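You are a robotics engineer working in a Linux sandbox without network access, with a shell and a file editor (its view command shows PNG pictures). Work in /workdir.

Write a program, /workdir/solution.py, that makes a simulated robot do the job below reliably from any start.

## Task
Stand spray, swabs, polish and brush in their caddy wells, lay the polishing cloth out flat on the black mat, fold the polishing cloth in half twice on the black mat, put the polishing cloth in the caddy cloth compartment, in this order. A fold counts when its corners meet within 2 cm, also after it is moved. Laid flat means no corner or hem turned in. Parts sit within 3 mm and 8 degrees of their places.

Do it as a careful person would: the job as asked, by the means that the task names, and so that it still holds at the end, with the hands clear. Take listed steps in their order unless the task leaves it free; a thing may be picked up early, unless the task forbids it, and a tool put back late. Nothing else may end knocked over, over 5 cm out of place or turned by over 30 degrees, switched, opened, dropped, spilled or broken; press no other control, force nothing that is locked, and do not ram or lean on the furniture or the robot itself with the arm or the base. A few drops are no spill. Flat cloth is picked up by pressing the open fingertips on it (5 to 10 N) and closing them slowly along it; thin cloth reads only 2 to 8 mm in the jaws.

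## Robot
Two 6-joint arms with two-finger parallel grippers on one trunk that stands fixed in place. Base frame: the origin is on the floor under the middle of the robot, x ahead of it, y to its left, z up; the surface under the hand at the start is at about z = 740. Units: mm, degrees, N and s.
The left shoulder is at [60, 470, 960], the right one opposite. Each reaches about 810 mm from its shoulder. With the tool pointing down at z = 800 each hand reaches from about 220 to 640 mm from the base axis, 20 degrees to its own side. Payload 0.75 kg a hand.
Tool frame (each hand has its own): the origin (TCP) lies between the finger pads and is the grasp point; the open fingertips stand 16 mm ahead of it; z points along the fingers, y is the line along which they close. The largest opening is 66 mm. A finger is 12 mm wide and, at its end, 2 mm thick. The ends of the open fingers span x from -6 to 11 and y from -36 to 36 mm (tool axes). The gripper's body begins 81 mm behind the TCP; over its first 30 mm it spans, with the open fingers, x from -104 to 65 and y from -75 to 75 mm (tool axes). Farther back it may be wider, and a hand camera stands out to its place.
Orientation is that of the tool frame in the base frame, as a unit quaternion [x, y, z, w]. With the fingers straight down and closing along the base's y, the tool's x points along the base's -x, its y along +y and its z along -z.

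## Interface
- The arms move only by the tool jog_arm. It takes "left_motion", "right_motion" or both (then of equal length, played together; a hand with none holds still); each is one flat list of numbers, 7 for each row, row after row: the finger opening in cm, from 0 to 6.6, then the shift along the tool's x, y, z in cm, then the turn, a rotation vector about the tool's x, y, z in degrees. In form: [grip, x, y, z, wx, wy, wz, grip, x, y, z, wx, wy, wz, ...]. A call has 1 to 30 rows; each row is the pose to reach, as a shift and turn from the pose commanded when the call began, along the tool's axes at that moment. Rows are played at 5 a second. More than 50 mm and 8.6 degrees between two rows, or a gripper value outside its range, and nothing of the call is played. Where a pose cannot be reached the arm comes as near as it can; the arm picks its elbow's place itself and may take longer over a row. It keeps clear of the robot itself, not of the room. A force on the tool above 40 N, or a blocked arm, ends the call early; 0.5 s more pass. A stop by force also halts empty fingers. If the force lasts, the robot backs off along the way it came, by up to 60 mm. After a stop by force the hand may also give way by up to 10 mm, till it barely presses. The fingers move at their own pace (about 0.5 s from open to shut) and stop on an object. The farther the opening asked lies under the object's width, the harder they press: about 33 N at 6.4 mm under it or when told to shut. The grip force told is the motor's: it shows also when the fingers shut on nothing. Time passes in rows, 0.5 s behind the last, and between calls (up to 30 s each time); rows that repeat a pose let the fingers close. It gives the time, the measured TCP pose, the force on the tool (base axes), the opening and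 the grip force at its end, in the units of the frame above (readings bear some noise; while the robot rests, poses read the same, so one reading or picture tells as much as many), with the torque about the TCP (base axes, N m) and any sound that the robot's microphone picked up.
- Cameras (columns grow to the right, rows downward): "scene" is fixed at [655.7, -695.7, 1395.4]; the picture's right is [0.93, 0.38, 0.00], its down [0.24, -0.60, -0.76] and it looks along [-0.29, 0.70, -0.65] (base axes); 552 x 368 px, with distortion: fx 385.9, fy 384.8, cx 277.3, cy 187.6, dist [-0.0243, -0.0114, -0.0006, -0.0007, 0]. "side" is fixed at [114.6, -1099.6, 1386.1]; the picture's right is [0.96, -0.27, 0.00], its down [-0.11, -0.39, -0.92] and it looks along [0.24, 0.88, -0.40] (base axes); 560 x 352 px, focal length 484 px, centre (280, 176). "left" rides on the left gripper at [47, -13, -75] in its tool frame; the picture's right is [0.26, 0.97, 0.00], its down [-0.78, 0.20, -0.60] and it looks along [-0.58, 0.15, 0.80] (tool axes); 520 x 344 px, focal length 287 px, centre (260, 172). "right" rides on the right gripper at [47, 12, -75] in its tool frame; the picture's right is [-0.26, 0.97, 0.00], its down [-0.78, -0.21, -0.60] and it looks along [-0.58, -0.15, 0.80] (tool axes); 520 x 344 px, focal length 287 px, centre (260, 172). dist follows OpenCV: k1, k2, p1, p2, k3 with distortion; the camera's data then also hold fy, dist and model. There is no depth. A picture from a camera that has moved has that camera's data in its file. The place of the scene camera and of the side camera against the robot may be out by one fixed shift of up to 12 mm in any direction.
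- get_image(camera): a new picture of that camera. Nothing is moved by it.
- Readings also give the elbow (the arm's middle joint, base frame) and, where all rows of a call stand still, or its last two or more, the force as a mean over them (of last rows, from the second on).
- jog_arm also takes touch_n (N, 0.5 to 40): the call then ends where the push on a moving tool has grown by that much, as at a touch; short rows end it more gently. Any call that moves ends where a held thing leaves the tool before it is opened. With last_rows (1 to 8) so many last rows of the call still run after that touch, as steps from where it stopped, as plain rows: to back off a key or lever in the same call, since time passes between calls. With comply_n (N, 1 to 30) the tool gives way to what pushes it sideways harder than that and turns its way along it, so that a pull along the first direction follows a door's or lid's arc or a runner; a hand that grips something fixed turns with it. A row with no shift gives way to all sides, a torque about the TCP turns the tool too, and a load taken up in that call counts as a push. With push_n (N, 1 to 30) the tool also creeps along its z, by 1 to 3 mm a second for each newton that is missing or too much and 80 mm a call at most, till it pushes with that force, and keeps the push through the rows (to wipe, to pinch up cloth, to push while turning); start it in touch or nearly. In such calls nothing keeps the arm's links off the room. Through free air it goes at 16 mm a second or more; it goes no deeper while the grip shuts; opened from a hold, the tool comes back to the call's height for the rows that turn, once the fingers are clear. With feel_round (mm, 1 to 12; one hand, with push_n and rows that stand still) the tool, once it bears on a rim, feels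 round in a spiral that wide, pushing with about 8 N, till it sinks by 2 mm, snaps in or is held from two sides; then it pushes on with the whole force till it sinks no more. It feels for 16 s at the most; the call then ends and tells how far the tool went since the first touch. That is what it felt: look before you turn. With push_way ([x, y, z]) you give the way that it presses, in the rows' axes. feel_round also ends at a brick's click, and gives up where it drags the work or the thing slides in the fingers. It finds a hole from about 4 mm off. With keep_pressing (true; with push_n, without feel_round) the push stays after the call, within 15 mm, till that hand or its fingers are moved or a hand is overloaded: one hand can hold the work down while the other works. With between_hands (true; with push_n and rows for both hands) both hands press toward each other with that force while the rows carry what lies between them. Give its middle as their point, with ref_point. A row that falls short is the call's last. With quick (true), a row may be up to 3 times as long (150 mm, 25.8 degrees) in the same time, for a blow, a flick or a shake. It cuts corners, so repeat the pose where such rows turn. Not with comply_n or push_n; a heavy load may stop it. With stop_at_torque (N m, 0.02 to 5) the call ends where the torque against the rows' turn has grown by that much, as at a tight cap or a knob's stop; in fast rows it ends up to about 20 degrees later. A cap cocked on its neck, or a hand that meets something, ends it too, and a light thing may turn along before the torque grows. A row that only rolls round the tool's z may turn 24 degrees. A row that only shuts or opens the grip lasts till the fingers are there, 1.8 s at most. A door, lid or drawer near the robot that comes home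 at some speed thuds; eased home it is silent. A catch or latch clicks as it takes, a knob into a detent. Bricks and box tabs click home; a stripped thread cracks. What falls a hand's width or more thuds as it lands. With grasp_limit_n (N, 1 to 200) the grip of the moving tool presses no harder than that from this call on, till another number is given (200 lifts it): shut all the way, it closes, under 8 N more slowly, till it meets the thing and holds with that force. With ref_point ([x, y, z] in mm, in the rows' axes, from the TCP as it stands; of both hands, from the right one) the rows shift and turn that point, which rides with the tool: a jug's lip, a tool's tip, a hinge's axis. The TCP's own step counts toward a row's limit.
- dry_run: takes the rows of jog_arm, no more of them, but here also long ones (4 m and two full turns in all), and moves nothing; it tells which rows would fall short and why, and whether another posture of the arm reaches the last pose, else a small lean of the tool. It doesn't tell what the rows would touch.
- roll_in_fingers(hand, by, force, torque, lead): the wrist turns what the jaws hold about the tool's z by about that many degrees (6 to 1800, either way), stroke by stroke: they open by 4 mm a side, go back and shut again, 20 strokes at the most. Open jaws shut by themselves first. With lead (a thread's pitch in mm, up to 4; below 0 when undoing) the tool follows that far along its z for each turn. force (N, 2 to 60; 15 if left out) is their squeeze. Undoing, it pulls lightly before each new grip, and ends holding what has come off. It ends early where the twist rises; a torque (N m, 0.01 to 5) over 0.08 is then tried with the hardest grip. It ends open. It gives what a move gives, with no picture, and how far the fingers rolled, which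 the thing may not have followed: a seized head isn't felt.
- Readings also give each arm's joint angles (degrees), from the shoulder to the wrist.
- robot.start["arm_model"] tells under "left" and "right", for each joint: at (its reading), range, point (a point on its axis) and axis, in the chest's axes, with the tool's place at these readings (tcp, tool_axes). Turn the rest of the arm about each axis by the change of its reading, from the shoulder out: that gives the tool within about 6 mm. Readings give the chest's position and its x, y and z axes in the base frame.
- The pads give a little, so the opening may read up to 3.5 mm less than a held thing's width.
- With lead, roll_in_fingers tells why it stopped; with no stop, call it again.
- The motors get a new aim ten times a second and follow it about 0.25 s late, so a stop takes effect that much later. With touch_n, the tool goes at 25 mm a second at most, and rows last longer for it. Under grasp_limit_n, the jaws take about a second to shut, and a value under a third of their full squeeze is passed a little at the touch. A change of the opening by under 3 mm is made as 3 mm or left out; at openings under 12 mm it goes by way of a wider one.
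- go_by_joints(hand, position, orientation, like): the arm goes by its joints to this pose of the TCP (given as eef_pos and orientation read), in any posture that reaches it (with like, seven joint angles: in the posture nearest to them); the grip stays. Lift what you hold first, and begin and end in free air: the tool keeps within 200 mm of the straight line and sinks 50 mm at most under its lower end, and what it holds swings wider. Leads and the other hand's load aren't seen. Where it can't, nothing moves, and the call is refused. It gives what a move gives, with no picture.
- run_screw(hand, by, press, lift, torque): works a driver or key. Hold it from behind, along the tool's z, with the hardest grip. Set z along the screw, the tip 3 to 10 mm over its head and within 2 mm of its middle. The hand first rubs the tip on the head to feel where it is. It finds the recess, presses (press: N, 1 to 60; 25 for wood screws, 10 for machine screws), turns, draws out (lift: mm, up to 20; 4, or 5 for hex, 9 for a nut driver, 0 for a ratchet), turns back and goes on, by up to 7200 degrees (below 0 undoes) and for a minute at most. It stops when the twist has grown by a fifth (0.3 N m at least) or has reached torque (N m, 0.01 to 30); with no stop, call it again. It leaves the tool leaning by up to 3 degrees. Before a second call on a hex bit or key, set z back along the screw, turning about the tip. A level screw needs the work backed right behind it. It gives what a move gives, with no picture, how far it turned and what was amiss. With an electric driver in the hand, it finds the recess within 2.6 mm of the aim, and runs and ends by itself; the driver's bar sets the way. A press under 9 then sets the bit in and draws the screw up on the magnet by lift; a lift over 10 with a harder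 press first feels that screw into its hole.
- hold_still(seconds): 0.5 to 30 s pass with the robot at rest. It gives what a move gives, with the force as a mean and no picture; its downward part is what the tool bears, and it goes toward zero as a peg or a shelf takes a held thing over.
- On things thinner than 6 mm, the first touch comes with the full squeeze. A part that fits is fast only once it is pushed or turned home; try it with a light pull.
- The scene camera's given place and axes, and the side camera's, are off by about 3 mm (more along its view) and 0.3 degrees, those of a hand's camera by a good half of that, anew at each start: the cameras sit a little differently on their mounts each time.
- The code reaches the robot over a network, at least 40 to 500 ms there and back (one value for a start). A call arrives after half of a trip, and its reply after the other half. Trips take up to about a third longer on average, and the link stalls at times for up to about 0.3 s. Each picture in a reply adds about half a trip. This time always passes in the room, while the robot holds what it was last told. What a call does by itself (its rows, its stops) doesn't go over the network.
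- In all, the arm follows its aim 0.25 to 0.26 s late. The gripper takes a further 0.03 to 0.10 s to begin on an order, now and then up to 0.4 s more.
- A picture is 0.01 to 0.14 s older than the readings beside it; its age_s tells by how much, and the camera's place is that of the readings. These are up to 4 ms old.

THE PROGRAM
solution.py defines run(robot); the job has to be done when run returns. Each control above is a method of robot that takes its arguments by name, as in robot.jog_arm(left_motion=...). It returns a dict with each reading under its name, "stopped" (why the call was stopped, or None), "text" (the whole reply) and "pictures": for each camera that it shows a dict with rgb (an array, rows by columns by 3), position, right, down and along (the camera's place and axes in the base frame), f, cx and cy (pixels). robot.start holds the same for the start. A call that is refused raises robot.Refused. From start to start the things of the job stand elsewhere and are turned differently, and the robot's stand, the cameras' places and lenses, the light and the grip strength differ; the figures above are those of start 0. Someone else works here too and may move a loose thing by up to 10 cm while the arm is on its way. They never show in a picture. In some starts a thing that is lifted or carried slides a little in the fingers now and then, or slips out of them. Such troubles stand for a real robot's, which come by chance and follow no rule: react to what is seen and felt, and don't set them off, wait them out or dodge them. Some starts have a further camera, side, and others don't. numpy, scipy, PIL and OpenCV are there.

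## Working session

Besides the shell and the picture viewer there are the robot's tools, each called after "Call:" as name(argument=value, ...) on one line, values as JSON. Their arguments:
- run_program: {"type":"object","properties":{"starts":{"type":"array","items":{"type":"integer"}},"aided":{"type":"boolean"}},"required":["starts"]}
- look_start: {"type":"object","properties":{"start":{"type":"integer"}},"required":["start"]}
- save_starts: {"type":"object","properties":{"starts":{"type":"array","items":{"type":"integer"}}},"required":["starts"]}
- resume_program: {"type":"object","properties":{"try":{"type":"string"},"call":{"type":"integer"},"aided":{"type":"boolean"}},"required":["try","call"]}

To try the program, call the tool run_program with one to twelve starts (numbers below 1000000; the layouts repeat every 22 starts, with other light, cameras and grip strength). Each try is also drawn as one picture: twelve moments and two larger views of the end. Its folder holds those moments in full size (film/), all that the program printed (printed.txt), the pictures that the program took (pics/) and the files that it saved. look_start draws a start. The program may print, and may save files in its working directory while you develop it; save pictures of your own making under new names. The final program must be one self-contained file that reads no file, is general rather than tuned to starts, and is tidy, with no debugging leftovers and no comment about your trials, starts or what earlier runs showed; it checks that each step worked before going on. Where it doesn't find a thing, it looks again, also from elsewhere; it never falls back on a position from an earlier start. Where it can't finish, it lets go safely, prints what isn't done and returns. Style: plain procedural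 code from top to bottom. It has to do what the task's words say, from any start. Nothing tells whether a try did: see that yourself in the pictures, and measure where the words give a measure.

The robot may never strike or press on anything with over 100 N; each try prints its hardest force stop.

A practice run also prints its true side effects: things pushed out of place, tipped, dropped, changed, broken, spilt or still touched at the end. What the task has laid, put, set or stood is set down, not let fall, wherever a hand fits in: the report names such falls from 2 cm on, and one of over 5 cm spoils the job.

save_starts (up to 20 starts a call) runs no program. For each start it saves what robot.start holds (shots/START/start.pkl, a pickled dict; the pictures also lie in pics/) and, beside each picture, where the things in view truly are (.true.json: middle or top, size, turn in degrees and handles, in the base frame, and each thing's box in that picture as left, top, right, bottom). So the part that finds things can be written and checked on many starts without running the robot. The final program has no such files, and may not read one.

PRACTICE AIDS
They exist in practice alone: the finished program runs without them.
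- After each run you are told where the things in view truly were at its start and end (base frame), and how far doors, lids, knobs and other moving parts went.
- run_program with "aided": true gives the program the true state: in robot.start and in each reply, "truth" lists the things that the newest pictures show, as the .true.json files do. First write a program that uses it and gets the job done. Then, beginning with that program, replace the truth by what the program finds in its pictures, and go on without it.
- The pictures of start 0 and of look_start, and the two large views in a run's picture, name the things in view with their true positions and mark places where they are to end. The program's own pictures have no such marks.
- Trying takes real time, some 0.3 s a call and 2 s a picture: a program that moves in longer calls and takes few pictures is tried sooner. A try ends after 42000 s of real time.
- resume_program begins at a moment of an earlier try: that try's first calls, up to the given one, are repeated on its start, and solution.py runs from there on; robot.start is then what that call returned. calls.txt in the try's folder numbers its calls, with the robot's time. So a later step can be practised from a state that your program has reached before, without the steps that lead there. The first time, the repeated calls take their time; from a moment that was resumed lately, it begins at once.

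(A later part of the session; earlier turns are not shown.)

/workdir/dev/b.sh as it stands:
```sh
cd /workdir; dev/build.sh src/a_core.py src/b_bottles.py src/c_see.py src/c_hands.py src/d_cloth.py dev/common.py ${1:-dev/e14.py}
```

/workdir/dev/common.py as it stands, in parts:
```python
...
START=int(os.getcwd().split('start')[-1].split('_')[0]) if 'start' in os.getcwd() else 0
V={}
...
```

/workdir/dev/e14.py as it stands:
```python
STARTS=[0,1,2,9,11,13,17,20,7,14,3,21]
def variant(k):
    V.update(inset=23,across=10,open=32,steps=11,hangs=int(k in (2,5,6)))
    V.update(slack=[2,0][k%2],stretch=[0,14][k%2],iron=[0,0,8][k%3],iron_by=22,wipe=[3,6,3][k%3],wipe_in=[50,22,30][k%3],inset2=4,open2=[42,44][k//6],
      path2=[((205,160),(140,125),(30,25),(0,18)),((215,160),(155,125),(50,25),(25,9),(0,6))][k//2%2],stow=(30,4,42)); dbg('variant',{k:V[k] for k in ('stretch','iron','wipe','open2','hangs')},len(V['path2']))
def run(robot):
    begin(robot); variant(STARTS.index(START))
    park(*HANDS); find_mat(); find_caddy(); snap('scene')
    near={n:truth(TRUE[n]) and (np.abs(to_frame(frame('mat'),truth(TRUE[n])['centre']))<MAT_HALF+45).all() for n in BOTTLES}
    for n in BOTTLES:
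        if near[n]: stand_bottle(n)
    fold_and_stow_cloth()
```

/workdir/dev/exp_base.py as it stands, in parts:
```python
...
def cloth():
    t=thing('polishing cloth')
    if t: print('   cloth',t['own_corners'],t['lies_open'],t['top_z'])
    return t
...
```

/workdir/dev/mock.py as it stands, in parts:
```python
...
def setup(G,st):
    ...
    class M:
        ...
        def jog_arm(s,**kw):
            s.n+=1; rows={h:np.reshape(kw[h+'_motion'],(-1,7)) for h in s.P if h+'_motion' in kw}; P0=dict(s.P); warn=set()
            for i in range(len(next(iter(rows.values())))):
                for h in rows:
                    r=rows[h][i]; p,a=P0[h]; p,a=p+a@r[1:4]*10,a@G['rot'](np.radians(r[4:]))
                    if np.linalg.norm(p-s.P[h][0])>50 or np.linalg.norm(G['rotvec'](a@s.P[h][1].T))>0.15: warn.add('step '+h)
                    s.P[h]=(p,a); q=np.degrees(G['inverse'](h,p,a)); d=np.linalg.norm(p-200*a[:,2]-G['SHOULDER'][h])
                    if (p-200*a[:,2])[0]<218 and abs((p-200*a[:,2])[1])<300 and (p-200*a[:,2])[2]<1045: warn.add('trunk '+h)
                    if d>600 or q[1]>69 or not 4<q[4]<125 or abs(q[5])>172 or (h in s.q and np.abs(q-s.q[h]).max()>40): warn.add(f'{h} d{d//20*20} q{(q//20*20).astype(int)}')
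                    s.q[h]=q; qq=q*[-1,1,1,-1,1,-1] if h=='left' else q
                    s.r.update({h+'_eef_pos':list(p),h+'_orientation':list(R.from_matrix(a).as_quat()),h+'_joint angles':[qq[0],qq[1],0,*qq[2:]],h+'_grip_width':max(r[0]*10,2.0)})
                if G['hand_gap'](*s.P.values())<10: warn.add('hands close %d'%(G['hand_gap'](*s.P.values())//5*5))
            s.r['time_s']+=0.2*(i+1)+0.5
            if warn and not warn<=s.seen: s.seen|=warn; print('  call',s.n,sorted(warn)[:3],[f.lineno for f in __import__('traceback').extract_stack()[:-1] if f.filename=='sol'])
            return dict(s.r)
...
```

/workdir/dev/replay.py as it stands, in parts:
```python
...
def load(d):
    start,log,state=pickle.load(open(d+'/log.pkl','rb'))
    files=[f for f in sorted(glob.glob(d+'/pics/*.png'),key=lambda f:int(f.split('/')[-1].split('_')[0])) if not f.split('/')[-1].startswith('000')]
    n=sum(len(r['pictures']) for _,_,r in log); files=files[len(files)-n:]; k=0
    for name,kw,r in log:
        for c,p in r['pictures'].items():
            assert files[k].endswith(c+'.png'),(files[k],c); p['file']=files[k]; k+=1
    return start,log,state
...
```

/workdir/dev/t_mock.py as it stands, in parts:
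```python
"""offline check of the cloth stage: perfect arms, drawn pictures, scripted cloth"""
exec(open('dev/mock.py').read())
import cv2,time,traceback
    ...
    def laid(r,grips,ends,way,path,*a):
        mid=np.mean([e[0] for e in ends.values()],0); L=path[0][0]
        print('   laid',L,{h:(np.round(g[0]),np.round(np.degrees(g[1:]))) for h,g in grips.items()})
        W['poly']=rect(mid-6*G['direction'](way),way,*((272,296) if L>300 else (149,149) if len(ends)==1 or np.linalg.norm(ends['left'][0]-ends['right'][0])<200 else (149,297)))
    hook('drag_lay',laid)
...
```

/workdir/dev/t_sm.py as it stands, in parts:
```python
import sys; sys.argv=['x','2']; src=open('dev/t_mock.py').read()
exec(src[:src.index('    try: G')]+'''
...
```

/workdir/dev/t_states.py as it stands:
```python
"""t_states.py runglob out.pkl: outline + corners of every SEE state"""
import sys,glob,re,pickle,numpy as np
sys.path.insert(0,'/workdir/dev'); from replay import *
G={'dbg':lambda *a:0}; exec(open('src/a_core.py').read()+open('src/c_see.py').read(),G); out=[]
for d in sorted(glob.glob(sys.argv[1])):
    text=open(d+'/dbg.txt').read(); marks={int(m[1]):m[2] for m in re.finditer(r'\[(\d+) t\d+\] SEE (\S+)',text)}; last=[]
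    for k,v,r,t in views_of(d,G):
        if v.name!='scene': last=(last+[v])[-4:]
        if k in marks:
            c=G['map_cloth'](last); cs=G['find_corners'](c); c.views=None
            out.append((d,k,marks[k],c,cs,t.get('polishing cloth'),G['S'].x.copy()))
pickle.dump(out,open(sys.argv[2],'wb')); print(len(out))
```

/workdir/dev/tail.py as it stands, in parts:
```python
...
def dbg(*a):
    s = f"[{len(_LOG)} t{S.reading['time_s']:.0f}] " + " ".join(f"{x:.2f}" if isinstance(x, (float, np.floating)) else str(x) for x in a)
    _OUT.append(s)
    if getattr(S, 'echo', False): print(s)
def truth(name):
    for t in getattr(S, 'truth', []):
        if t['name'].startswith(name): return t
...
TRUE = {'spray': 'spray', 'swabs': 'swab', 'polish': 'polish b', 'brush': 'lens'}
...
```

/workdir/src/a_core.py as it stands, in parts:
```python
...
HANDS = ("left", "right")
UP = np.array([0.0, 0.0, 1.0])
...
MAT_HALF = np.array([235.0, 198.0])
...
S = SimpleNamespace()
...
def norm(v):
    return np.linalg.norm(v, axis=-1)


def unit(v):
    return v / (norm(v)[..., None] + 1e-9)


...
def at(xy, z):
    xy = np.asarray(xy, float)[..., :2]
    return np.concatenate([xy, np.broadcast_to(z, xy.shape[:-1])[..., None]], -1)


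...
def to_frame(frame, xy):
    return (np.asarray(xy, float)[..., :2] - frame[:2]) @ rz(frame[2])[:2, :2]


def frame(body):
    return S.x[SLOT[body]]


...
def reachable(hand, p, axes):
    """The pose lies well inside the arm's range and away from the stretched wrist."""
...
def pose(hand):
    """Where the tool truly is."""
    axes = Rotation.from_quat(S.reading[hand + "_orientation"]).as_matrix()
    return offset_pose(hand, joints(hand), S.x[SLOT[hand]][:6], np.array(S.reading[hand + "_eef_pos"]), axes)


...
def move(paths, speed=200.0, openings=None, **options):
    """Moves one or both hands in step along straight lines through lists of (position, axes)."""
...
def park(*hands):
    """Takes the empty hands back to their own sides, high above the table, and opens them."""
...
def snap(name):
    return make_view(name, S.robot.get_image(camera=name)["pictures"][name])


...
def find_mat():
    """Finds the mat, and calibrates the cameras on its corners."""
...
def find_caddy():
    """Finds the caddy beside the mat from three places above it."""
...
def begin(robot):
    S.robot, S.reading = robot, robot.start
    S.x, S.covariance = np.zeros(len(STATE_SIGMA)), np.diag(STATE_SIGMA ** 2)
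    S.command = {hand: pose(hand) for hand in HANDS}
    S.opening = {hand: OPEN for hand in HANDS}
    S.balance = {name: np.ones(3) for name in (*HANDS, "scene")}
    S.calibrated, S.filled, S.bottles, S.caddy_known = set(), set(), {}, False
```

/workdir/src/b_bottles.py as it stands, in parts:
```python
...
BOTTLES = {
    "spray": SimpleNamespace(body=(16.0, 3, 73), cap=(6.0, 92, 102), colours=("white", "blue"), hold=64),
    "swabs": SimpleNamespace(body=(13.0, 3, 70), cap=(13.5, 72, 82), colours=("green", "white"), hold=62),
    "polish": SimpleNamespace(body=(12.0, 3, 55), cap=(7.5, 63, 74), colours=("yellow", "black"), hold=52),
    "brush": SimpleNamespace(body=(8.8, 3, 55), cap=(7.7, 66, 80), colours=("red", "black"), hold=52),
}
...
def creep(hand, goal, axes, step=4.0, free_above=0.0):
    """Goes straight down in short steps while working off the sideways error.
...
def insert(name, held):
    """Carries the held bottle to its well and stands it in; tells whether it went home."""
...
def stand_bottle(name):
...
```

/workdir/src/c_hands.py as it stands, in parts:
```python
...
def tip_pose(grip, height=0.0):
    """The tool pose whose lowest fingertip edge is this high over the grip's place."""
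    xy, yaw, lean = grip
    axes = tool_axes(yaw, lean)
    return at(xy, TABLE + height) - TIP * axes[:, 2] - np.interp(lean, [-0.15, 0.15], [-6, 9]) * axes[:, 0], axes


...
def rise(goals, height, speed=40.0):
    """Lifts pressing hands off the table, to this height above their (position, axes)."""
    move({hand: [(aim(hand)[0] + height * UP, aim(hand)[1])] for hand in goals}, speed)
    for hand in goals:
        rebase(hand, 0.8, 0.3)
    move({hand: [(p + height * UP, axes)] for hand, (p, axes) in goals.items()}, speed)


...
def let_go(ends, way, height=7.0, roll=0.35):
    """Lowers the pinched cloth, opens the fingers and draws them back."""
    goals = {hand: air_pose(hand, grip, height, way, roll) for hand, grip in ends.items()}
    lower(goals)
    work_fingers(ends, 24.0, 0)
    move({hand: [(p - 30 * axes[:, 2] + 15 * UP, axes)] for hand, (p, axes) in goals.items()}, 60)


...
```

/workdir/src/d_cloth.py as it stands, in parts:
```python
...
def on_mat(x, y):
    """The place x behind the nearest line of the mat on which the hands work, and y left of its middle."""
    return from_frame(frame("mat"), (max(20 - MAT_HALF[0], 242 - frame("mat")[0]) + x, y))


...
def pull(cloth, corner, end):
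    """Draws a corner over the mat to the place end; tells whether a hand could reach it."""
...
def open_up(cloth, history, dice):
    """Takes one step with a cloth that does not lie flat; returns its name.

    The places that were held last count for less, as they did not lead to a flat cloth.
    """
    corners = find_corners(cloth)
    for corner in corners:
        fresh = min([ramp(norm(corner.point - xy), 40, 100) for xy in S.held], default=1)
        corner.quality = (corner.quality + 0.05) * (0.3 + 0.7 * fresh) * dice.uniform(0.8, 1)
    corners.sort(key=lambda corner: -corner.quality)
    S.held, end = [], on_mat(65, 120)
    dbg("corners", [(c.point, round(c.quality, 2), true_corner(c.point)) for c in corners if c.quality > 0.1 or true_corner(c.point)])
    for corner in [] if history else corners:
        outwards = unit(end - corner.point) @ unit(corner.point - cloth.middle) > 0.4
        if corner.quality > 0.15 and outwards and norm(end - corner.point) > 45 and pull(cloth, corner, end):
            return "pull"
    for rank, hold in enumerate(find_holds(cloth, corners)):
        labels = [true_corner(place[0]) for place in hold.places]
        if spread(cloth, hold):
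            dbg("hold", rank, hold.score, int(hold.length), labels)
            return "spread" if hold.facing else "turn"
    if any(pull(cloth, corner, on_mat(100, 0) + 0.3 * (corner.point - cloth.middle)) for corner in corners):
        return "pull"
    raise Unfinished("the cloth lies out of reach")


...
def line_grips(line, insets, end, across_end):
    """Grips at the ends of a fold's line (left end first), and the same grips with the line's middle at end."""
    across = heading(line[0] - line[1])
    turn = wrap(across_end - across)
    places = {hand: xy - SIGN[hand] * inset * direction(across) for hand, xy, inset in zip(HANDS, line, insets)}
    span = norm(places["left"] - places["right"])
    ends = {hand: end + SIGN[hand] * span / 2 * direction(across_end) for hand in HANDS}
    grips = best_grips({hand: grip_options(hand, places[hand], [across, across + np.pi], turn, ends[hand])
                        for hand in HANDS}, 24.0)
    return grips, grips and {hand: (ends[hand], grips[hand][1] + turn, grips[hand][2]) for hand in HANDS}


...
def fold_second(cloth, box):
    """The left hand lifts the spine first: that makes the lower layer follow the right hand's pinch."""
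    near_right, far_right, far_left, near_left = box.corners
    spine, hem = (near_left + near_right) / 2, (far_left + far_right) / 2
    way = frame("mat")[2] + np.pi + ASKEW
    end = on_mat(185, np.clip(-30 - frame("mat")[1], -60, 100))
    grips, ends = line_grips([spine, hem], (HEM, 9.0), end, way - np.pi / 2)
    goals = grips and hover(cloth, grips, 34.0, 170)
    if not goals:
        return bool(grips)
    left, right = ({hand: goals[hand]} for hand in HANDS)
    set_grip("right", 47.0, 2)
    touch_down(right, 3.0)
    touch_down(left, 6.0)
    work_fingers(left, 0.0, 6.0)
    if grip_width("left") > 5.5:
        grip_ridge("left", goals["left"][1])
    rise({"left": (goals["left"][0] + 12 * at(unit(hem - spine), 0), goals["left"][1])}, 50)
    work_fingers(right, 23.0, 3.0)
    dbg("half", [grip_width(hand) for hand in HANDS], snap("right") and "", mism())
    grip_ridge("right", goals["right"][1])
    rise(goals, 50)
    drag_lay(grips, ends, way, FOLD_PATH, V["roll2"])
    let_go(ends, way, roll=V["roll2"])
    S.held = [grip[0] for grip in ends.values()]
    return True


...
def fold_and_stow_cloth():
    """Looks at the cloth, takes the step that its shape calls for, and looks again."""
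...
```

View /workdir/view/a.png

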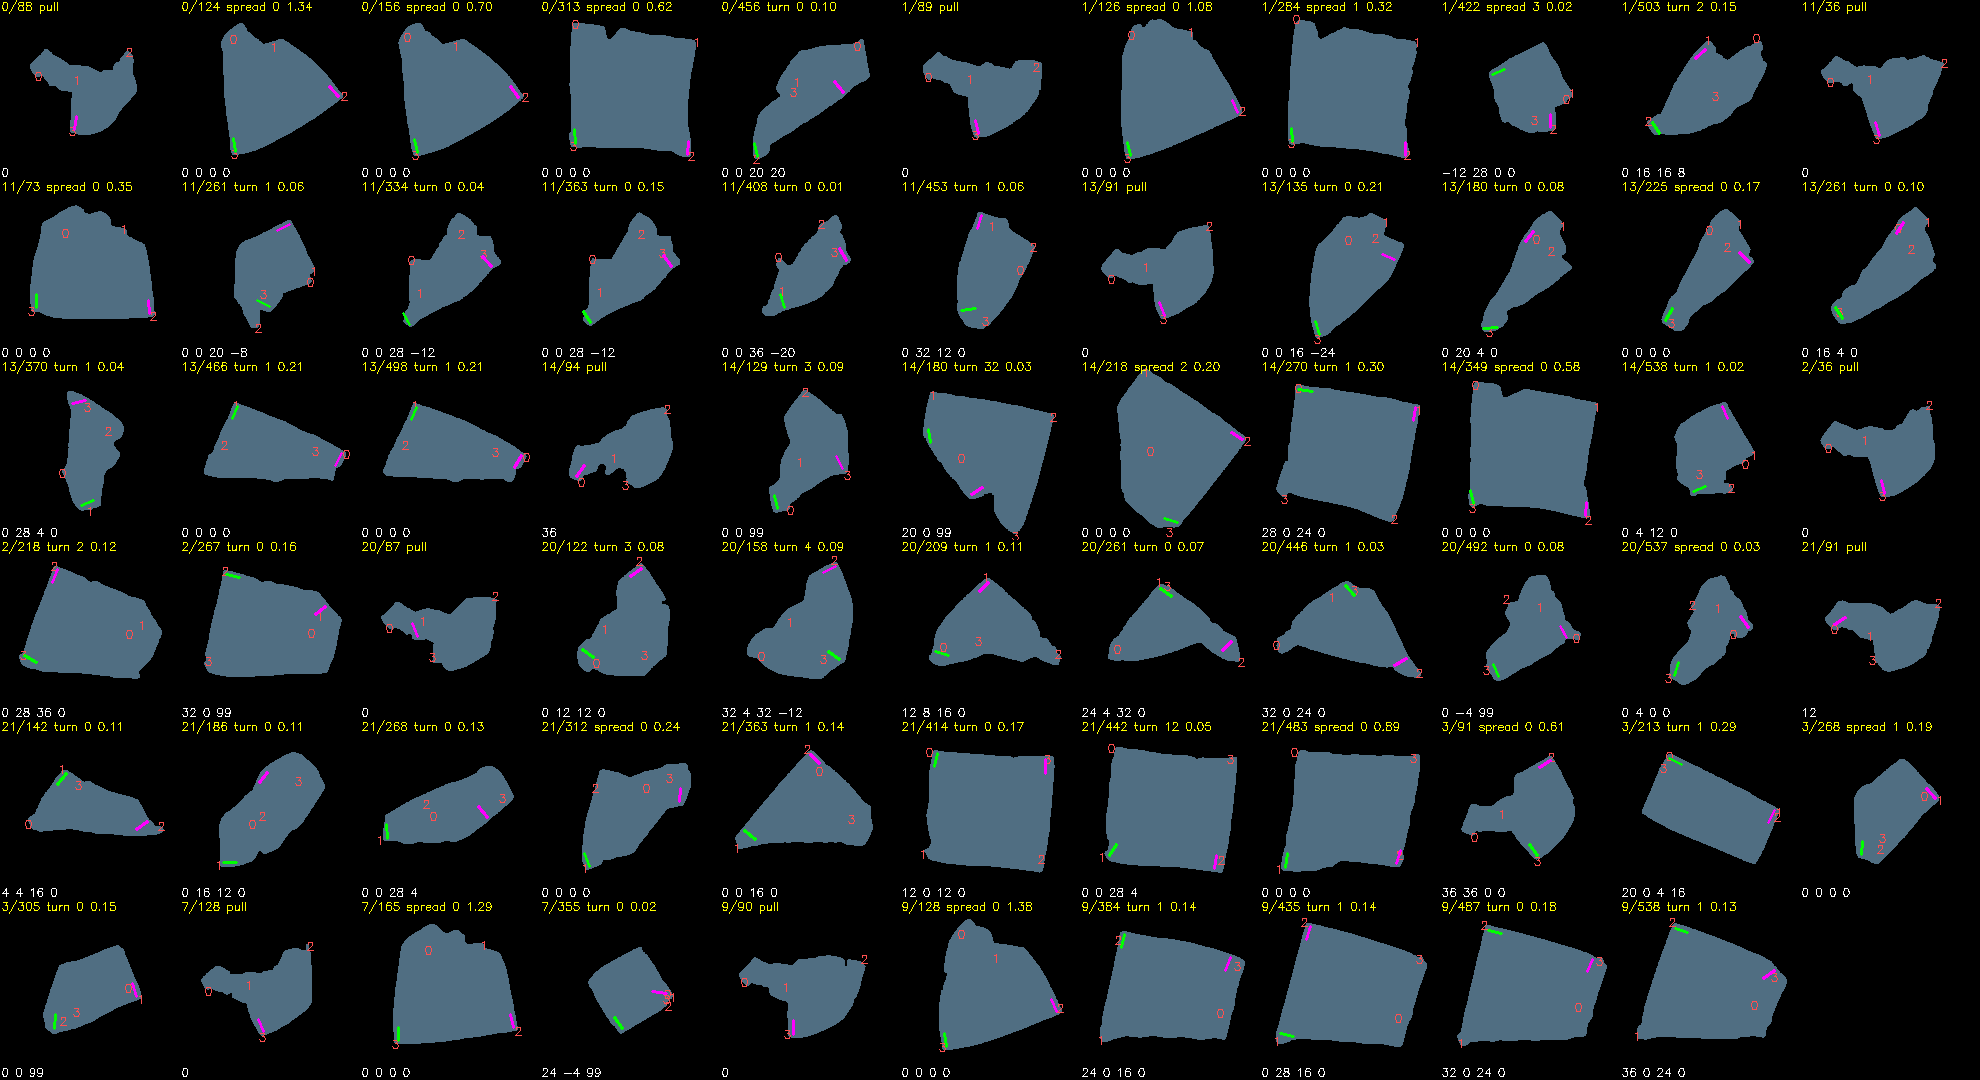

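```bash
cd /workdir && python dev/t_init.py
```

```text
(no output)
```

View /workdir/view/a.png

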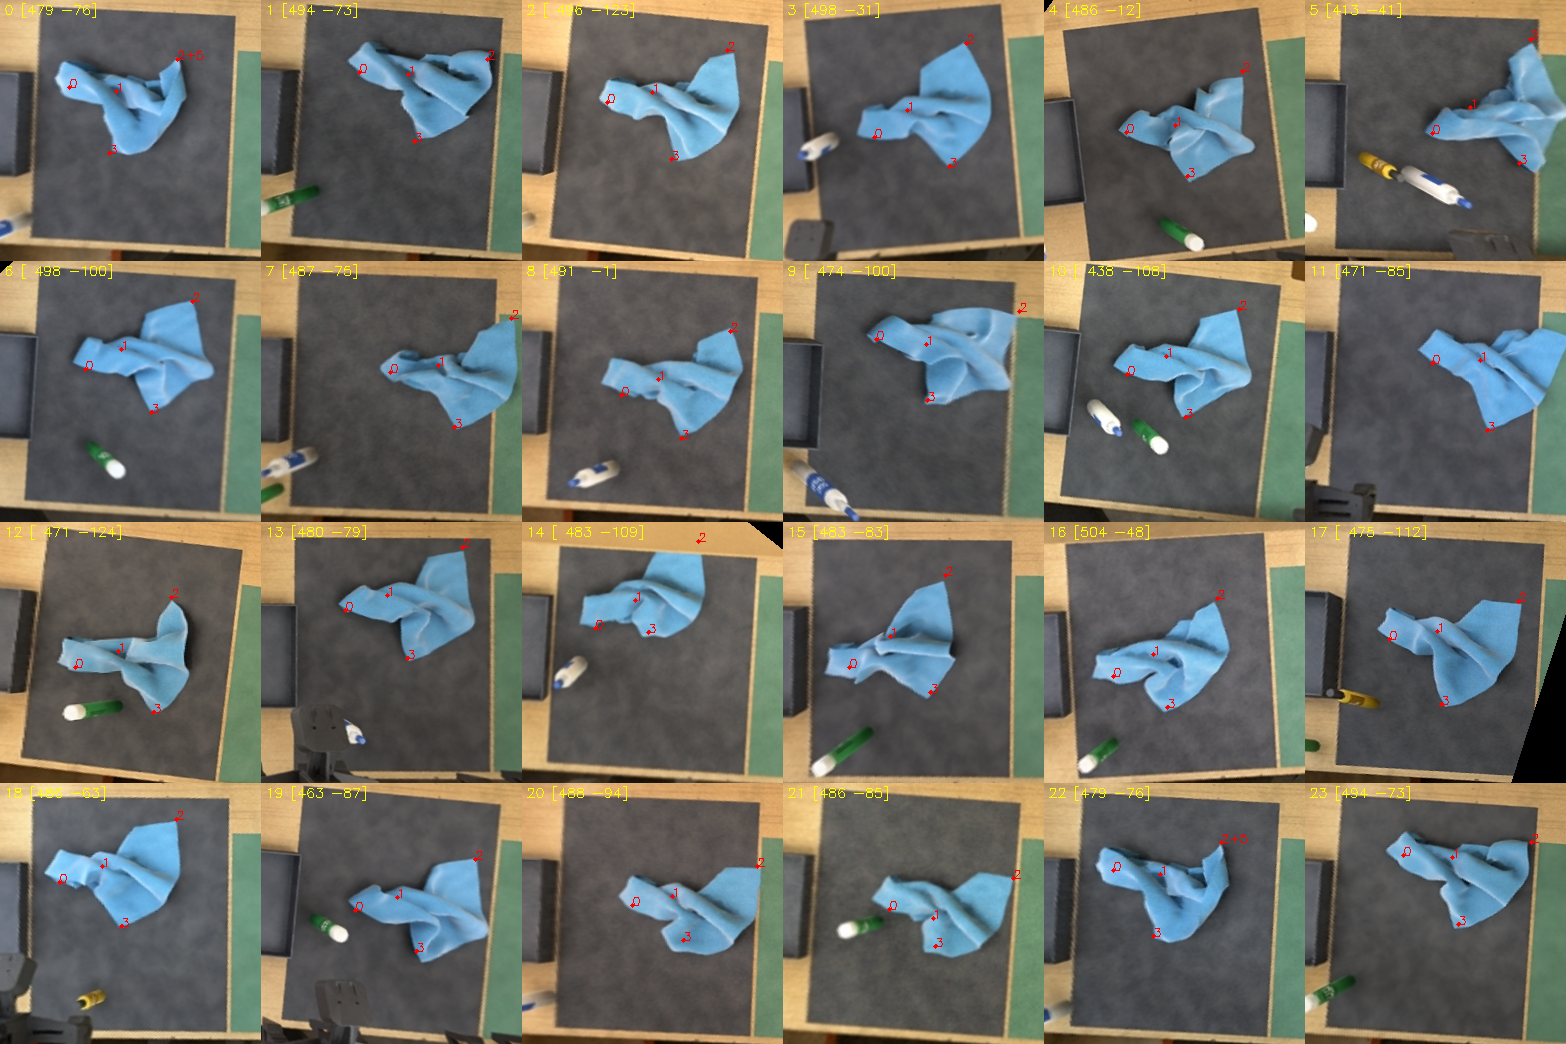

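```bash
cd /workdir && python - <<'E'
s=open('src/d_cloth.py').read()
s=s.replace("    S.held, end = [], on_mat(65, 120)\n","    S.held = []\n")
s=s.replace('''        outwards = unit(end - corner.point) @ unit(corner.point - cloth.middle) > 0.4
        if corner.quality > 0.15 and outwards and norm(end - corner.point) > 45 and pull(cloth, corner, end):
''','''        end = on_mat(55, min(to_frame(frame("mat"), corner.point)[1] + 140, 120))
        if corner.quality > 0.1 and unit(cloth.middle - corner.point)[0] > 0.65 and pull(cloth, corner, end):
''')
open('src/d_cloth.py','w').write(s)
open('dev/e14.py','w').write('''STARTS=[0,2,4,8,12,15,16,5,14,19,20,21]
def variant(k):
    V.update(steps=11,taut=[12,12,40][k%3],roll1=0.6,roll2=[0.3,0.6][k%2],h=5.0); dbg('variant',{k:V[k] for k in ('taut','roll2')})
def run(robot):
    begin(robot); variant(STARTS.index(START))
    park(*HANDS); find_mat(); find_caddy(); snap('scene')
    near={n:truth(TRUE[n]) and (np.abs(to_frame(frame('mat'),truth(TRUE[n])['centre']))<MAT_HALF+45).all() for n in BOTTLES}
    for n in BOTTLES:
        if near[n]: stand_bottle(n)
    fold_and_stow_cloth()
''')
s=open('dev/t_mock.py').read().replace("(272,296) if L>300","((272,296) if len(G['_OUT'])%2 else (286,296)) if L>300")
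open('dev/t_mock.py','w').write(s)
E
dev/b.sh; python dev/t_mock.py 0 2 4 5 8 12 16 2>&1 | cut -c1-170 | sed 's/array//g' | head -70
```

```text
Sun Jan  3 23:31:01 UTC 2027
== 0
   pull
   laid 340 {'left': (([310.,  28.]), ([-64.,   0.])), 'right': (([ 455., -204.]), ([134.,   0.]))}
   laid 205 {'left': (([458.,  95.]), ([-93.,   0.])), 'right': (([ 443., -187.]), ([87.,  0.]))}
   laid 205 {'left': (([353., -15.]), ([-33.,  24.])), 'right': (([465., -87.]), ([-33.,   0.]))}
   stow True  route [ -69.3 -259.8  -60.   -40.    63.    29. ] [29.6 40.3  5.2]
   t 274 calls 178 cpu 4
== 2
   pull
   laid 340 {'left': (([353.,   7.]), ([-85.,   0.])), 'right': (([ 432., -255.]), ([114.,   0.]))}
   laid 205 {'left': (([484.,  48.]), ([-96.,   8.])), 'right': (([ 454., -232.]), ([84.,  0.]))}
   laid 205 {'left': (([373., -55.]), ([-36.,  24.])), 'right': (([ 482., -133.]), ([-36.,   0.]))}
   stow True  route [ -69.4 -213.   -50.   -40.    63.    29. ] [29.7 36.3  5.9]
   t 272 calls 177 cpu 4
== 4
   pull
   laid 340 {'left': (([310.,  28.]), ([-66.,   0.])), 'right': (([ 455., -205.]), ([133.,   0.]))}
   laid 205 {'left': (([442.,  97.]), ([-83.,   0.])), 'right': (([ 477., -183.]), ([97.,  0.]))}
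   laid 205 {'left': (([356.,  -9.]), ([-23.,  28.])), 'right': (([479., -61.]), ([-23.,   4.]))}
   stow True  route [ -69.5 -324.   -70.   -40.    63.    29. ] [29.9 43.6  4.1]
   t 336 calls 218 cpu 5
== 5
   pull
   laid 340 {'left': (([257.,  29.]), ([-78.,   0.])), 'right': (([ 337., -231.]), ([118.,   0.]))}
   laid 205 {'left': (([432., 100.]), ([-92.,   0.])), 'right': (([ 422., -181.]), ([88.,  0.]))}
   laid 205 {'left': (([329.,  -1.]), ([-32.,  24.])), 'right': (([443., -70.]), ([-32.,   0.]))}
   stow True  route [ -25.3 -294.6  -50.   -40.    63.    29. ] [29.9 47.9 11.4]
   t 340 calls 219 cpu 5
== 8
   pull
   laid 340 {'left': (([310.,  28.]), ([-66.,   0.])), 'right': (([ 455., -205.]), ([133.,   0.]))}
   laid 205 {'left': (([467., 114.]), ([-93.,   0.])), 'right': (([ 452., -168.]), ([87.,  0.]))}
  call 160 ['hands close 5'] [1676, 1639, 1576, 1239, 232, 208]
   laid 205 {'left': (([363.,  24.]), ([-33.,  32.])), 'right': (([476., -48.]), ([-33.,  12.]))}
   stow True  route [ -69.5 -334.8  -70.   -40.    63.    29. ] [29.9 43.8  4.1]
   t 339 calls 218 cpu 5
== 12
   pull
   laid 340 {'left': (([327.,  19.]), ([-84.,   0.])), 'right': (([ 400., -240.]), ([128.,   0.]))}
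   laid 205 {'left': (([462.,  48.]), ([-97.,   0.])), 'right': (([ 427., -233.]), ([83.,  0.]))}
   laid 205 {'left': (([349., -54.]), ([-37.,  24.])), 'right': (([ 457., -134.]), ([-37.,   0.]))}
   stow True  route [ -69.8 -211.6  -50.   -40.    63.    29. ] [29.8 36.2  5.9]
   t 335 calls 217 cpu 5
== 16
   pull
   laid 340 {'left': (([321.,  30.]), ([-65.,   0.])), 'right': (([ 509., -151.]), ([156.,   0.]))}
   laid 205 {'left': (([466.,  99.]), ([-87.,   0.])), 'right': (([ 481., -183.]), ([93.,  0.]))}
  call 134 ['trunk right'] [1676, 1637, 1536, 1290, 232, 208]
   laid 205 {'left': (([373., -10.]), ([-27.,  28.])), 'right': (([492., -70.]), ([-27.,   4.]))}
   stow True  route [ -69.7 -287.6  -70.   -40.    63.    29. ] [29.8 43.   3.8]
   t 338 calls 218 cpu 5
```

```bash
cd /workdir && cut -c1-200 runs/027_start17/dbg.txt | head -40; sed -n 170,368p src/b_bottles.py
```

```text
[0 t0] variant {'stretch': 0, 'iron': 0, 'wipe': 3, 'open2': 44, 'hangs': 1} 5
[22 t30] caddy [500.  230.   -0.1] 0.67 [496.0, 232.0, 753.0]
[35 t39] search spray False 0.85 [340. 388. 740.] [0. 0. 1.]
[35 t39] search swabs False 0.64 [295. 142. 740.] [0. 0. 1.]
[35 t39] search polish False 0.78 [379.  13. 740.] [0. 0. 1.]
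[35 t39] search brush False 0.93 [304. 226. 740.] [0. 0. 1.]
[37 t42] search polish False 0.74 [387.  12. 740.] [0. 0. 1.]
[37 t42] sight polish [383.7  12.1 740. ] 0.36 [377.0, 21.0, 777.0]
[40 t44] search polish False 0.69 [381.  15. 740.] [0. 0. 1.]
[40 t44] sight polish [380.  15. 740.] 0.88 [377.0, 21.0, 777.0]
[46 t50] grip polish 22.50 [0.  0.2 0.7] 33.20
[52 t58] held polish [ 3.6 -0.2 50.4] [ -3.2  -0.1 -56.9] 0.76 1 [0, 16, 19] off [-1.7 -0.7 35.4] {'name': 'polish bottle', 'centre': [477.0, 333.0, 834.0], 'size': [24.0, 24.0, 74.0], 'yaw': -47.0, '
[57 t61] held polish [ 4.6 -0.4 48.6] [ -5.    0.1 -56.8] 0.74 1 [0, 15, 24] off [ 1.1 -1.2 17.4] {'name': 'polish bottle', 'centre': [479.0, 333.0, 814.0], 'size': [24.0, 24.0, 74.0], 'yaw': -47.0, '
[63 t66] held polish [ 4.7 -0.6 46.7] [ -5.8   0.4 -56.7] 0.71 1 [0, 15, 17] off [ 1.9 -1.1  7.7] {'name': 'polish bottle', 'centre': [479.0, 333.0, 802.0], 'size': [24.0, 24.0, 74.0], 'yaw': -47.0, '
[69 t72] blocked [ -4.5   1.3 -11.5] [-8.5, 4.7, 23.9]
[70 t75] sunk [ -9.8   1.  -18.3] [-2.9, 1.2, 11.6]
[73 t77] home [ -9.4   1.2 -18.4] [-8.8, 3.8, 31.8] {'name': 'polish bottle', 'centre': [457.0, 335.0, 788.0], 'size': [24.0, 24.0, 74.0], 'yaw': -66.0, 'tilt': 47, 'foot_top_z': [751.0, 826.0]}
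[78 t84] seated polish [0.2 0.1 1.2] 0.14 0.48 {'name': 'polish bottle', 'centre': [449.0, 334.0, 778.0], 'size': [24.0, 24.0, 74.0], 'yaw': -90.0, 'tilt': 90, 'foot_top_z': [761.0, 794.0]} [496.0, 23
[78 t84] RETRY polish (array([ 0.4, -0. , 52.7]), array([-0.,  0., -1.])) True {'name': 'polish bottle', 'centre': [449.0, 334.0, 778.0], 'size': [24.0, 24.0, 74.0], 'yaw': -90.0, 'tilt': 90, 'foot_to
[90 t93] search spray False 0.85 [340. 388. 740.] [0. 0. 1.]
[90 t93] search swabs False 0.63 [292. 139. 740.] [0. 0. 1.]
[90 t93] search polish False 0.66 [481. 331. 740.] [0. 0. 1.]
[90 t93] search brush False 0.95 [304. 226. 740.] [0. 0. 1.]
[92 t97] search polish False 0.70 [489. 324. 740.] [0. 0. 1.]
[92 t97] sight polish [488.8 326.6 740. ] 0.27 [449.0, 334.0, 778.0]
[95 t100] search polish False 0.68 [498. 324. 740.] [0. 0. 1.]
[95 t100] sight polish [497.5 325.1 740. ] 0.18 [449.0, 334.0, 778.0]
[97 t101] search polish False 0.71 [494. 323. 740.] [0. 0. 1.]
[97 t101] sight polish [495.5 323.3 740. ] 0.17 [449.0, 334.0, 778.0]
[100 t103] search polish False 0.72 [497. 323. 740.] [0. 0. 1.]
[100 t103] sight polish [499.7 324.  740. ] 0.11 [449.0, 334.0, 778.0]
[106 t109]    REPLY stopped in row 2 (left hand): the held thing left the tool; the commanded pose is now the measured one []
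[106 t110] grip polish 0.00 [ 0.  -0.7 -0.4] 26.20
[110 t114] search polish False 0.74 [472. 349. 740.] [0. 0. 1.]
[110 t114] sight polish [468.  350.1 740. ] 0.23 [439.0, 340.0, 778.0]
[112 t115] search polish False 0.73 [471. 342. 740.] [0. 0. 1.]
[112 t115] sight polish [469.7 341.6 740. ] 0.20 [439.0, 340.0, 778.0]
[115 t118] search polish False 0.74 [477. 348. 740.] [0. 0. 1.]
[115 t118] sight polish [477.8 347.8 740. ] 0.06 [439.0, 340.0, 778.0]
[118 t122] RETRY polish None None {'name': 'polish bottle', 'centre': [439.0, 340.0, 778.0], 'size': [24.0, 24.0, 74.0], 'yaw': -56.0, 'tilt': 92, 'foot_top_z': [760.0, 795.0]}
    return [(place[0][:2], BOTTLES[other].body[0], place[0][2] + BOTTLES[other].cap[2] * place[1][2])
            for other, place in S.bottles.items() if other != name and place]


def grasp_axes(name, point):
    """The most upright reachable tool axes that keep the open fingers away from the other bottles."""
    outward = heading(point - SHOULDER["left"])
    best = (-np.inf, None)
    for turn in np.radians(np.arange(-75, 76, 7.5)):
        for lean in np.radians(np.arange(0, 41, 4)):
            axes = tool_axes(outward + turn, lean)
            if all(reachable("left", point + rise * UP, axes) for rise in (0, 50, 110)):
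                room = 25.0
                for xy, radius, top in other_bottles(name):
                    x, y = np.abs(to_frame(np.r_[point[:2], outward + turn], xy))
                    spread = BOTTLES[name].body[0] + 16 + 0.45 * max(top + TIP - point[2], 0)
                    room = min(room, norm(np.maximum([x - 18, y - spread], 0)) - radius)
                best = max(best, (room - 4 * abs(turn) - 60 * lean, axes), key=lambda option: option[0])
                break
    return best[1]


def creep(hand, goal, axes, step=4.0, free_above=0.0):
    """Goes straight down in short steps while working off the sideways error.

    Below the height free_above it ends where the hand no longer follows; tells whether it arrived.
    """
    height = pose(hand)[0][2]
    while height > goal[2] + 0.01:
        height = max(height - step, goal[2])
        free = pose(hand)[0][2] > free_above
        lag = pose(hand)[0][2] - aim(hand)[0][2]
        rebase(hand, np.array([0.7, 0.7, 0.7 * free]), 0.3 * free)
        if go(hand, at(goal, height), axes, speed=5 * step + 5) or (not free and lag > 7):
            return False
    return abs(pose(hand)[0][2] - goal[2]) < 4


def pick_standing(name):
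    """Takes a standing bottle; returns its foot and axis in the tool's frame, or None."""
    bottle = BOTTLES[name]
    opening = min(2 * bottle.body[0] + 26, OPEN)
    for _ in range(4):
        foot = S.bottles[name][0]
        point = foot + bottle.hold * UP
        axes = grasp_axes(name, point)
        if axes is None:
            return None
        above = max([TABLE + bottle.cap[2]] + [top for xy, _, top in other_bottles(name) if norm(xy - foot[:2]) < 110])
        back = -35 * direction(heading(-axes[:, 0]))
        travel("left", at(point[:2] + back, above + 45), axes, TABLE + 150, opening=OPEN)
        if not sight_bottle(look("left"), name):
            return None
        if norm(S.bottles[name][0] - foot) > 20:
            continue
        foot = S.bottles[name][0]
        go("left", at(foot, above + 30), axes, 120, opening)
        settle({"left": (at(foot, above + 30), axes)}, 2.5, 2)
        if not sight_bottle(look("left"), name, 24) or norm(S.bottles[name][0] - foot) > 8:
            continue
        point = S.bottles[name][0] + bottle.hold * UP
        if go("left", point + 16 * UP, axes, 70):
            go("left", at(point, above + 45))
            continue
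        creep("left", point, axes, 8)
        settle({"left": (point, axes)}, 1.8, 2)
        set_grip("left", 2 * bottle.body[0] + 6, 2)
        set_grip("left", 0, 4)
        p, axes = pose("left")
        dbg("grip", name, grip_width("left"), p - point, S.reading["left_finger_force"])
        if holding(name):
            in_tool = axes.T @ (S.bottles[name][0] - p)
            return in_tool - [0, (in_tool + bottle.hold * axes[2])[1], 0], axes[2]
        set_grip("left", opening)
        go("left", at(point, above + 45))
    return None


def holding(name):
    return -6 < grip_width("left") - 2 * BOTTLES[name].body[0] < 3


def carry_route(name, start, end):
    """A short way for a bottle's foot that stays low and clear of the other bottles."""
    best = (np.inf, None, None)
    for via in [(start + end) / 2] + list(table_grid((start + end) / 2, (150, 150), 30).reshape(-1, 2)):
        route = np.r_[np.linspace(start, via, 20), np.linspace(via, end, 20)]
        height = CADDY_TOP + 32
        for xy, radius, top in other_bottles(name):
            if norm(route - xy).min() < min(radius + 44, norm(start - xy) - 1, norm(end - xy) - 1):
                height = max(height, top + 28)
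        cost = norm(via - start) + norm(end - via) + 5 * height + 1000 * (not 220 < norm(via - SHOULDER["left"][:2]) < 570)
        best = min(best, (cost, via, height), key=lambda option: option[0])
    return best[1:]


def upright_axes(held, yaw):
    """Tool axes that hold the bottle upright, with the fingers closing across the heading yaw."""
    up = held[1]
    across = unit(np.array([0.0, 1.0, 0.0]) - up[1] * up)
    return rz(yaw) @ np.array([np.cross(across, up), across, up])


def measure_held(name, held):
    """Looks at the bottle in the hand and at the caddy; returns the bottle's foot and axis in the tool's frame."""
    view = look("left")
    p, axes = pose("left")
    fits = []
    for slide, swing in [(0, 0)] + [(slide, swing) for slide in (0, 7, 14, 21) for swing in (0, -0.15, 0.15)]:
        turn = ry(swing)
        fits.append(fit_bottle(view, name, p + axes @ turn @ (held[0] - slide * held[1]), axes @ turn @ held[1],
                               axes.T * [[3], [1.5], [3]], axes.T[:2] * [[0.015], [0.04]], (10, 6, 4, 2.5)))
        if fits[0][2] > 0.7:
            break
    foot, axis, quality = max(fits, key=lambda fit: fit[2])
    dbg("held", name, axes.T @ (foot - p), axes.T @ axis * 57, quality, len(fits), view.hits, "off", foot - well_rim(name), truth(TRUE[name]))
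    return (axes.T @ (foot - p), axes.T @ axis) if quality > 0.5 else held


def insert(name, held):
    """Carries the held bottle to its well and stands it in; tells whether it went home."""
    p, axes = pose("left")
    start = (p + axes @ held[0])[:2]
    via, height = carry_route(name, start, well_rim(name)[:2])
    yaw = frame("caddy")[2]
    first, last = aim("left")[1], upright_axes(held, yaw)
    middle = rot(rotvec(last @ first.T) / 2) @ first
    for xy, turned in ((start, first), (via, middle), (well_rim(name), last)):
        go("left", at(xy, height + 6) - turned @ held[0], turned, 130)
        if not holding(name):
            return False
        rebase("left", 0.5, 0.3)
    for _ in range(3):
        for gap in (30, 12, 3):
            axes = upright_axes(held, yaw)
            goal = well_rim(name) + gap * UP - axes @ held[0]
            if pose("left")[0][2] > goal[2] + 24:
                go("left", goal + 14 * UP, axes, 70)
            creep("left", goal, axes, 6 if gap > 10 else 3)
            held = measure_held(name, held)
        goal = well_rim(name) - axes @ held[0]
        if not creep("left", goal - 14 * UP, axes, 3, free_above=goal[2] + 2.5):
            dbg("blocked", pose("left")[0] - goal, S.reading["left_wrist_force"])
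            feel = {"feel_round": 4} if pose("left")[0][2] > goal[2] - 5 else {}
            play({"left": [(*aim("left"), 0)] * 8}, push_n=7, push_way=[float(v) for v in -axes[2]], **feel)
            rebase("left")
        dbg("sunk", pose("left")[0] - goal, S.reading["left_wrist_force"])
        loosen("caddy", 1.5, 0.01)
        if pose("left")[0][2] < goal[2] - 8:
            creep("left", at(pose("left")[0], goal[2] - 30), axes, 4, free_above=np.inf)
            dbg("home", pose("left")[0] - goal, S.reading["left_wrist_force"], truth(TRUE[name]))
            return True
        go("left", goal + 30 * UP, axes, 70)
        held = measure_held(name, held)
        if not holding(name):
            return False
        if norm(held[1] - first.T @ UP) > 0.09:
            break
    stand_back(name, held, (start, via), height, heading(-first[:, 0]))
    return False


def stand_back(name, held, route, height, yaw):
    """Stands the held bottle on the table where it came from."""
    axes = upright_axes(held, yaw)
    for xy in (well_rim(name), *route[::-1]):
        go("left", at(xy, height + 6) - axes @ held[0], axes, 130)
        rebase("left", 0.5, 0.3)
    goal = at(route[0], TABLE) - axes @ held[0]
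    creep("left", goal - 8 * UP, axes, 4, free_above=goal[2] + 4)


def seated(name):
    """Looks whether the bottle stands on the floor of its well."""
    seat = at(well_rim(name), CADDY_FLOOR)
    view = calibrate(snap_at("left", seat + 40 * UP, 230, frame("caddy")[2] - 0.9, row=-0.15))
    foot, _, quality = fit_bottle(view, name, seat, UP, np.diag([0.7, 0.7, 5.0]), [])
    shown = bottle_evidence(view, name, seat[None], UP)[0][0]
    dbg("seated", name, foot - seat, quality, shown, truth(TRUE[name]), truth("disc") and truth("disc")["centre"])
    return shown > 0.12 and quality > 0.33 and foot[2] < seat[2] + 4


def stand_bottle(name):
    for _ in range(6):
        if not S.bottles.get(name):
            survey()
        held = S.bottles[name] and S.bottles[name][1][2] > 0.5 and pick_standing(name)
        home = held and insert(name, held)
        rebase("left", np.array([0.7, 0.7, 0.5]))
        go("left", aim("left")[0], opening=2 * BOTTLES[name].body[0] + 22)
        go("left", at(aim("left")[0], TABLE + 170), speed=120)
        set_grip("left", OPEN, 2)
        if home and seated(name):
            S.filled.add(name)
            S.bottles[name] = (at(well_rim(name), CADDY_FLOOR), UP)
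            return
        dbg("RETRY", name, held, home, truth(TRUE[name]))
        S.bottles[name] = None
    raise Unfinished(f"the {name} would not go into its well")
```

```bash
cd /workdir && python - <<'E'
s=open('src/b_bottles.py').read()
s=s.replace('creep("left", goal, axes, 6 if gap > 10 else 3)','creep("left", goal, axes, 6 if gap > 10 else 3, free_above=goal[2] - gap + 10)')
s=s.replace('free_above=goal[2] + 2.5)','free_above=goal[2] + 10)')
s=s.replace('if pose("left")[0][2] < goal[2] - 8:','if pose("left")[0][2] < goal[2] - 8 and norm((pose("left")[0] - goal)[:2]) < 7.5:')
open('src/b_bottles.py','w').write(s)
s=open('src/c_hands.py').read()
s=s.replace('''    move({hand: [(p - 30 * axes[:, 2] + 15 * UP, axes)] for hand, (p, axes) in goals.items()}, 60)
''','''    backs = {hand: 30 * axes[:, 2] * reachable(hand, p - 20 * axes[:, 2], axes) for hand, (p, axes) in goals.items()}
    move({hand: [(at(p - backs[hand], p[2] + 42), axes)] for hand, (p, axes) in goals.items()}, 60)
''')
open('src/c_hands.py','w').write(s)
s=open('src/d_cloth.py').read()
s=s.replace('''{hand: (ends[hand], grips[hand][1] + turn, grips[hand][2]) for hand in HANDS}''','''{hand: (ends[hand], yaw + turn, lean * (hand == "left"))
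                             for hand, (_, yaw, lean) in grips.items()}''')
open('src/d_cloth.py','w').write(s)
E
grep -h "\] sunk" runs/02[07]*/dbg.txt | sed 's/.*sunk//' | awk '{gsub(/[\[\],]/," "); printf "%.0f/%.0f ", sqrt($1*$1+$2*$2), $3}'; echo
dev/b.sh; python dev/t_mock.py 3 4 8 16 10 2>&1 | cut -c1-170 | grep -E "==|call |EXC"
```

```text
2/-24 0/-13 1/-15 1/-12 0/-24 6/-18 2/-11 1/-12 2/-24 1/-16 2/-12 0/-13 1/-23 1/-18 1/-19 1/-12 0/-13 6/-14 1/-11 2/-11 1/-10 0/-12 1/-13 0/-13 1/-23 0/-13 1/-16 3/-21 2/-23 1/-14 1/-12 1/-13 2/-24 2/-16 1/-11 1/-20 1/-11 0/-14 1/-14 1/-21 0/-14 0/-11 0/-14 0/-15 2/-24 1/-12 0/-14 1/-11 2/-24 1/-13 1/-14 2/-12 10/-18 2/-24 1/-12 1/-14 3/-25 1/-15 1/-11 
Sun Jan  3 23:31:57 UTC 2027
== 3
  EXC ValueError('3 is not in list') [37, 1673]
== 4
== 8
  call 161 ['hands close 5'] [1678, 1641, 1578, 1239, 232, 208]
== 16
== 10
  EXC ValueError('10 is not in list') [37, 1673]
```

```bash
cd /workdir && python - <<'E'
s=open('src/d_cloth.py').read()
s=s.replace('''    rise({"left": (goals["left"][0] + 12 * at(unit(hem - spine), 0), goals["left"][1])}, 50)
''','''    xy, yaw, lean = grips["left"]
    rise({"left": tip_pose((xy + 10 * unit(hem - spine), yaw, lean + 0.12), 6)}, 50)
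''')
open('src/d_cloth.py','w').write(s)
s=open('dev/mock.py').read().replace("<10: warn.add('hands close %d'%(G['hand_gap'](*s.P.values())//5*5))","<19: warn.add('hands close %d'%(G['hand_gap'](*s.P.values())//2*2))")
open('dev/mock.py','w').write(s)
E
dev/b.sh; python dev/t_mock.py 0 2 4 5 8 12 16 2>&1 | cut -c1-170 | grep -E "==|call |EXC"; cat dev/t_oor.py
```

```text
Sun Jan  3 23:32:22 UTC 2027
== 0
== 2
== 4
== 5
== 8
  call 160 ['hands close 16', 'hands close 18'] [1679, 1642, 1579, 1236, 232, 208]
== 12
== 16
import sys,glob,re,pickle,numpy as np
from scipy.spatial.transform import Rotation as R
np.set_printoptions(precision=0,suppress=True,linewidth=200)
for d in sys.argv[1:]:
    start,log,state=pickle.load(open(d+'/log.pkl','rb')); last=-9
    for i,(n,kw,r) in enumerate(log):
        for l in r.get('text','').split('\n'):
            if 'out of reach' in l and i>last+2:
                h=l.split()[0]; a=R.from_quat(r[h+'_orientation']).as_matrix(); last=i
                print(d[9:],i+1,h,l[l.index('(row'):][:75].replace('the arm would meet the','').replace('degrees',''),np.array(r[h+'_eef_pos']),'x',np.round(a[:,0]*100),'z',np.round(a[:,2]*100),'elb',np.array(r[h+'_elbow']))
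```

```bash
cd /workdir && python - <<'E'
import sys,numpy as np; sys.path.insert(0,'dev'); from replay import *
G={}; exec(''.join(open(f'src/{n}.py').read() for n in ('a_core','c_see','c_hands')),G)
for d,ks in (('027_start11',range(226,233)),('027_start1',range(386,392)),('027_start7',range(319,325)),('027_start3',range(232,238)),('028_start17',range(22,42,2))):
    _,log,_=load('runs/'+d); o=[]
    for k in ks:
        r=log[k][2]
        if 'left_eef_pos' in r: o.append(int(G['hand_gap'](*[(np.array(r[h+'_eef_pos']),G['Rotation'].from_quat(r[h+'_orientation']).as_matrix()) for h in G['HANDS']])))
    print(d,o)
E
python dev/t_oor.py runs/027_start11 | cut -c1-220
```

```text
027_start11 [20, 16, 13, 13]
027_start1 [24, 22, 32, 26, 25]
027_start7 [23, 21, 32, 24, 23]
027_start3 [24, 22, 23, 15, 13]
028_start17 [8, 7, 4, 2, 3, 3, 5]
start11 189 right (row 1:  robot's body; short by 4.0 mm and 0.0 degree [ 263. -139.  771.] x [-50. -86.  -0.] z [ 20. -11. -97.] elb [ 142. -293. 1195.]
start11 230 left (row 4:  other arm; short by 3.0 mm and 0.0 ) [349. -30. 802.] x [-75.  56. -35.] z [ 33. -14. -93.] elb [ 169.  238. 1127.]
```

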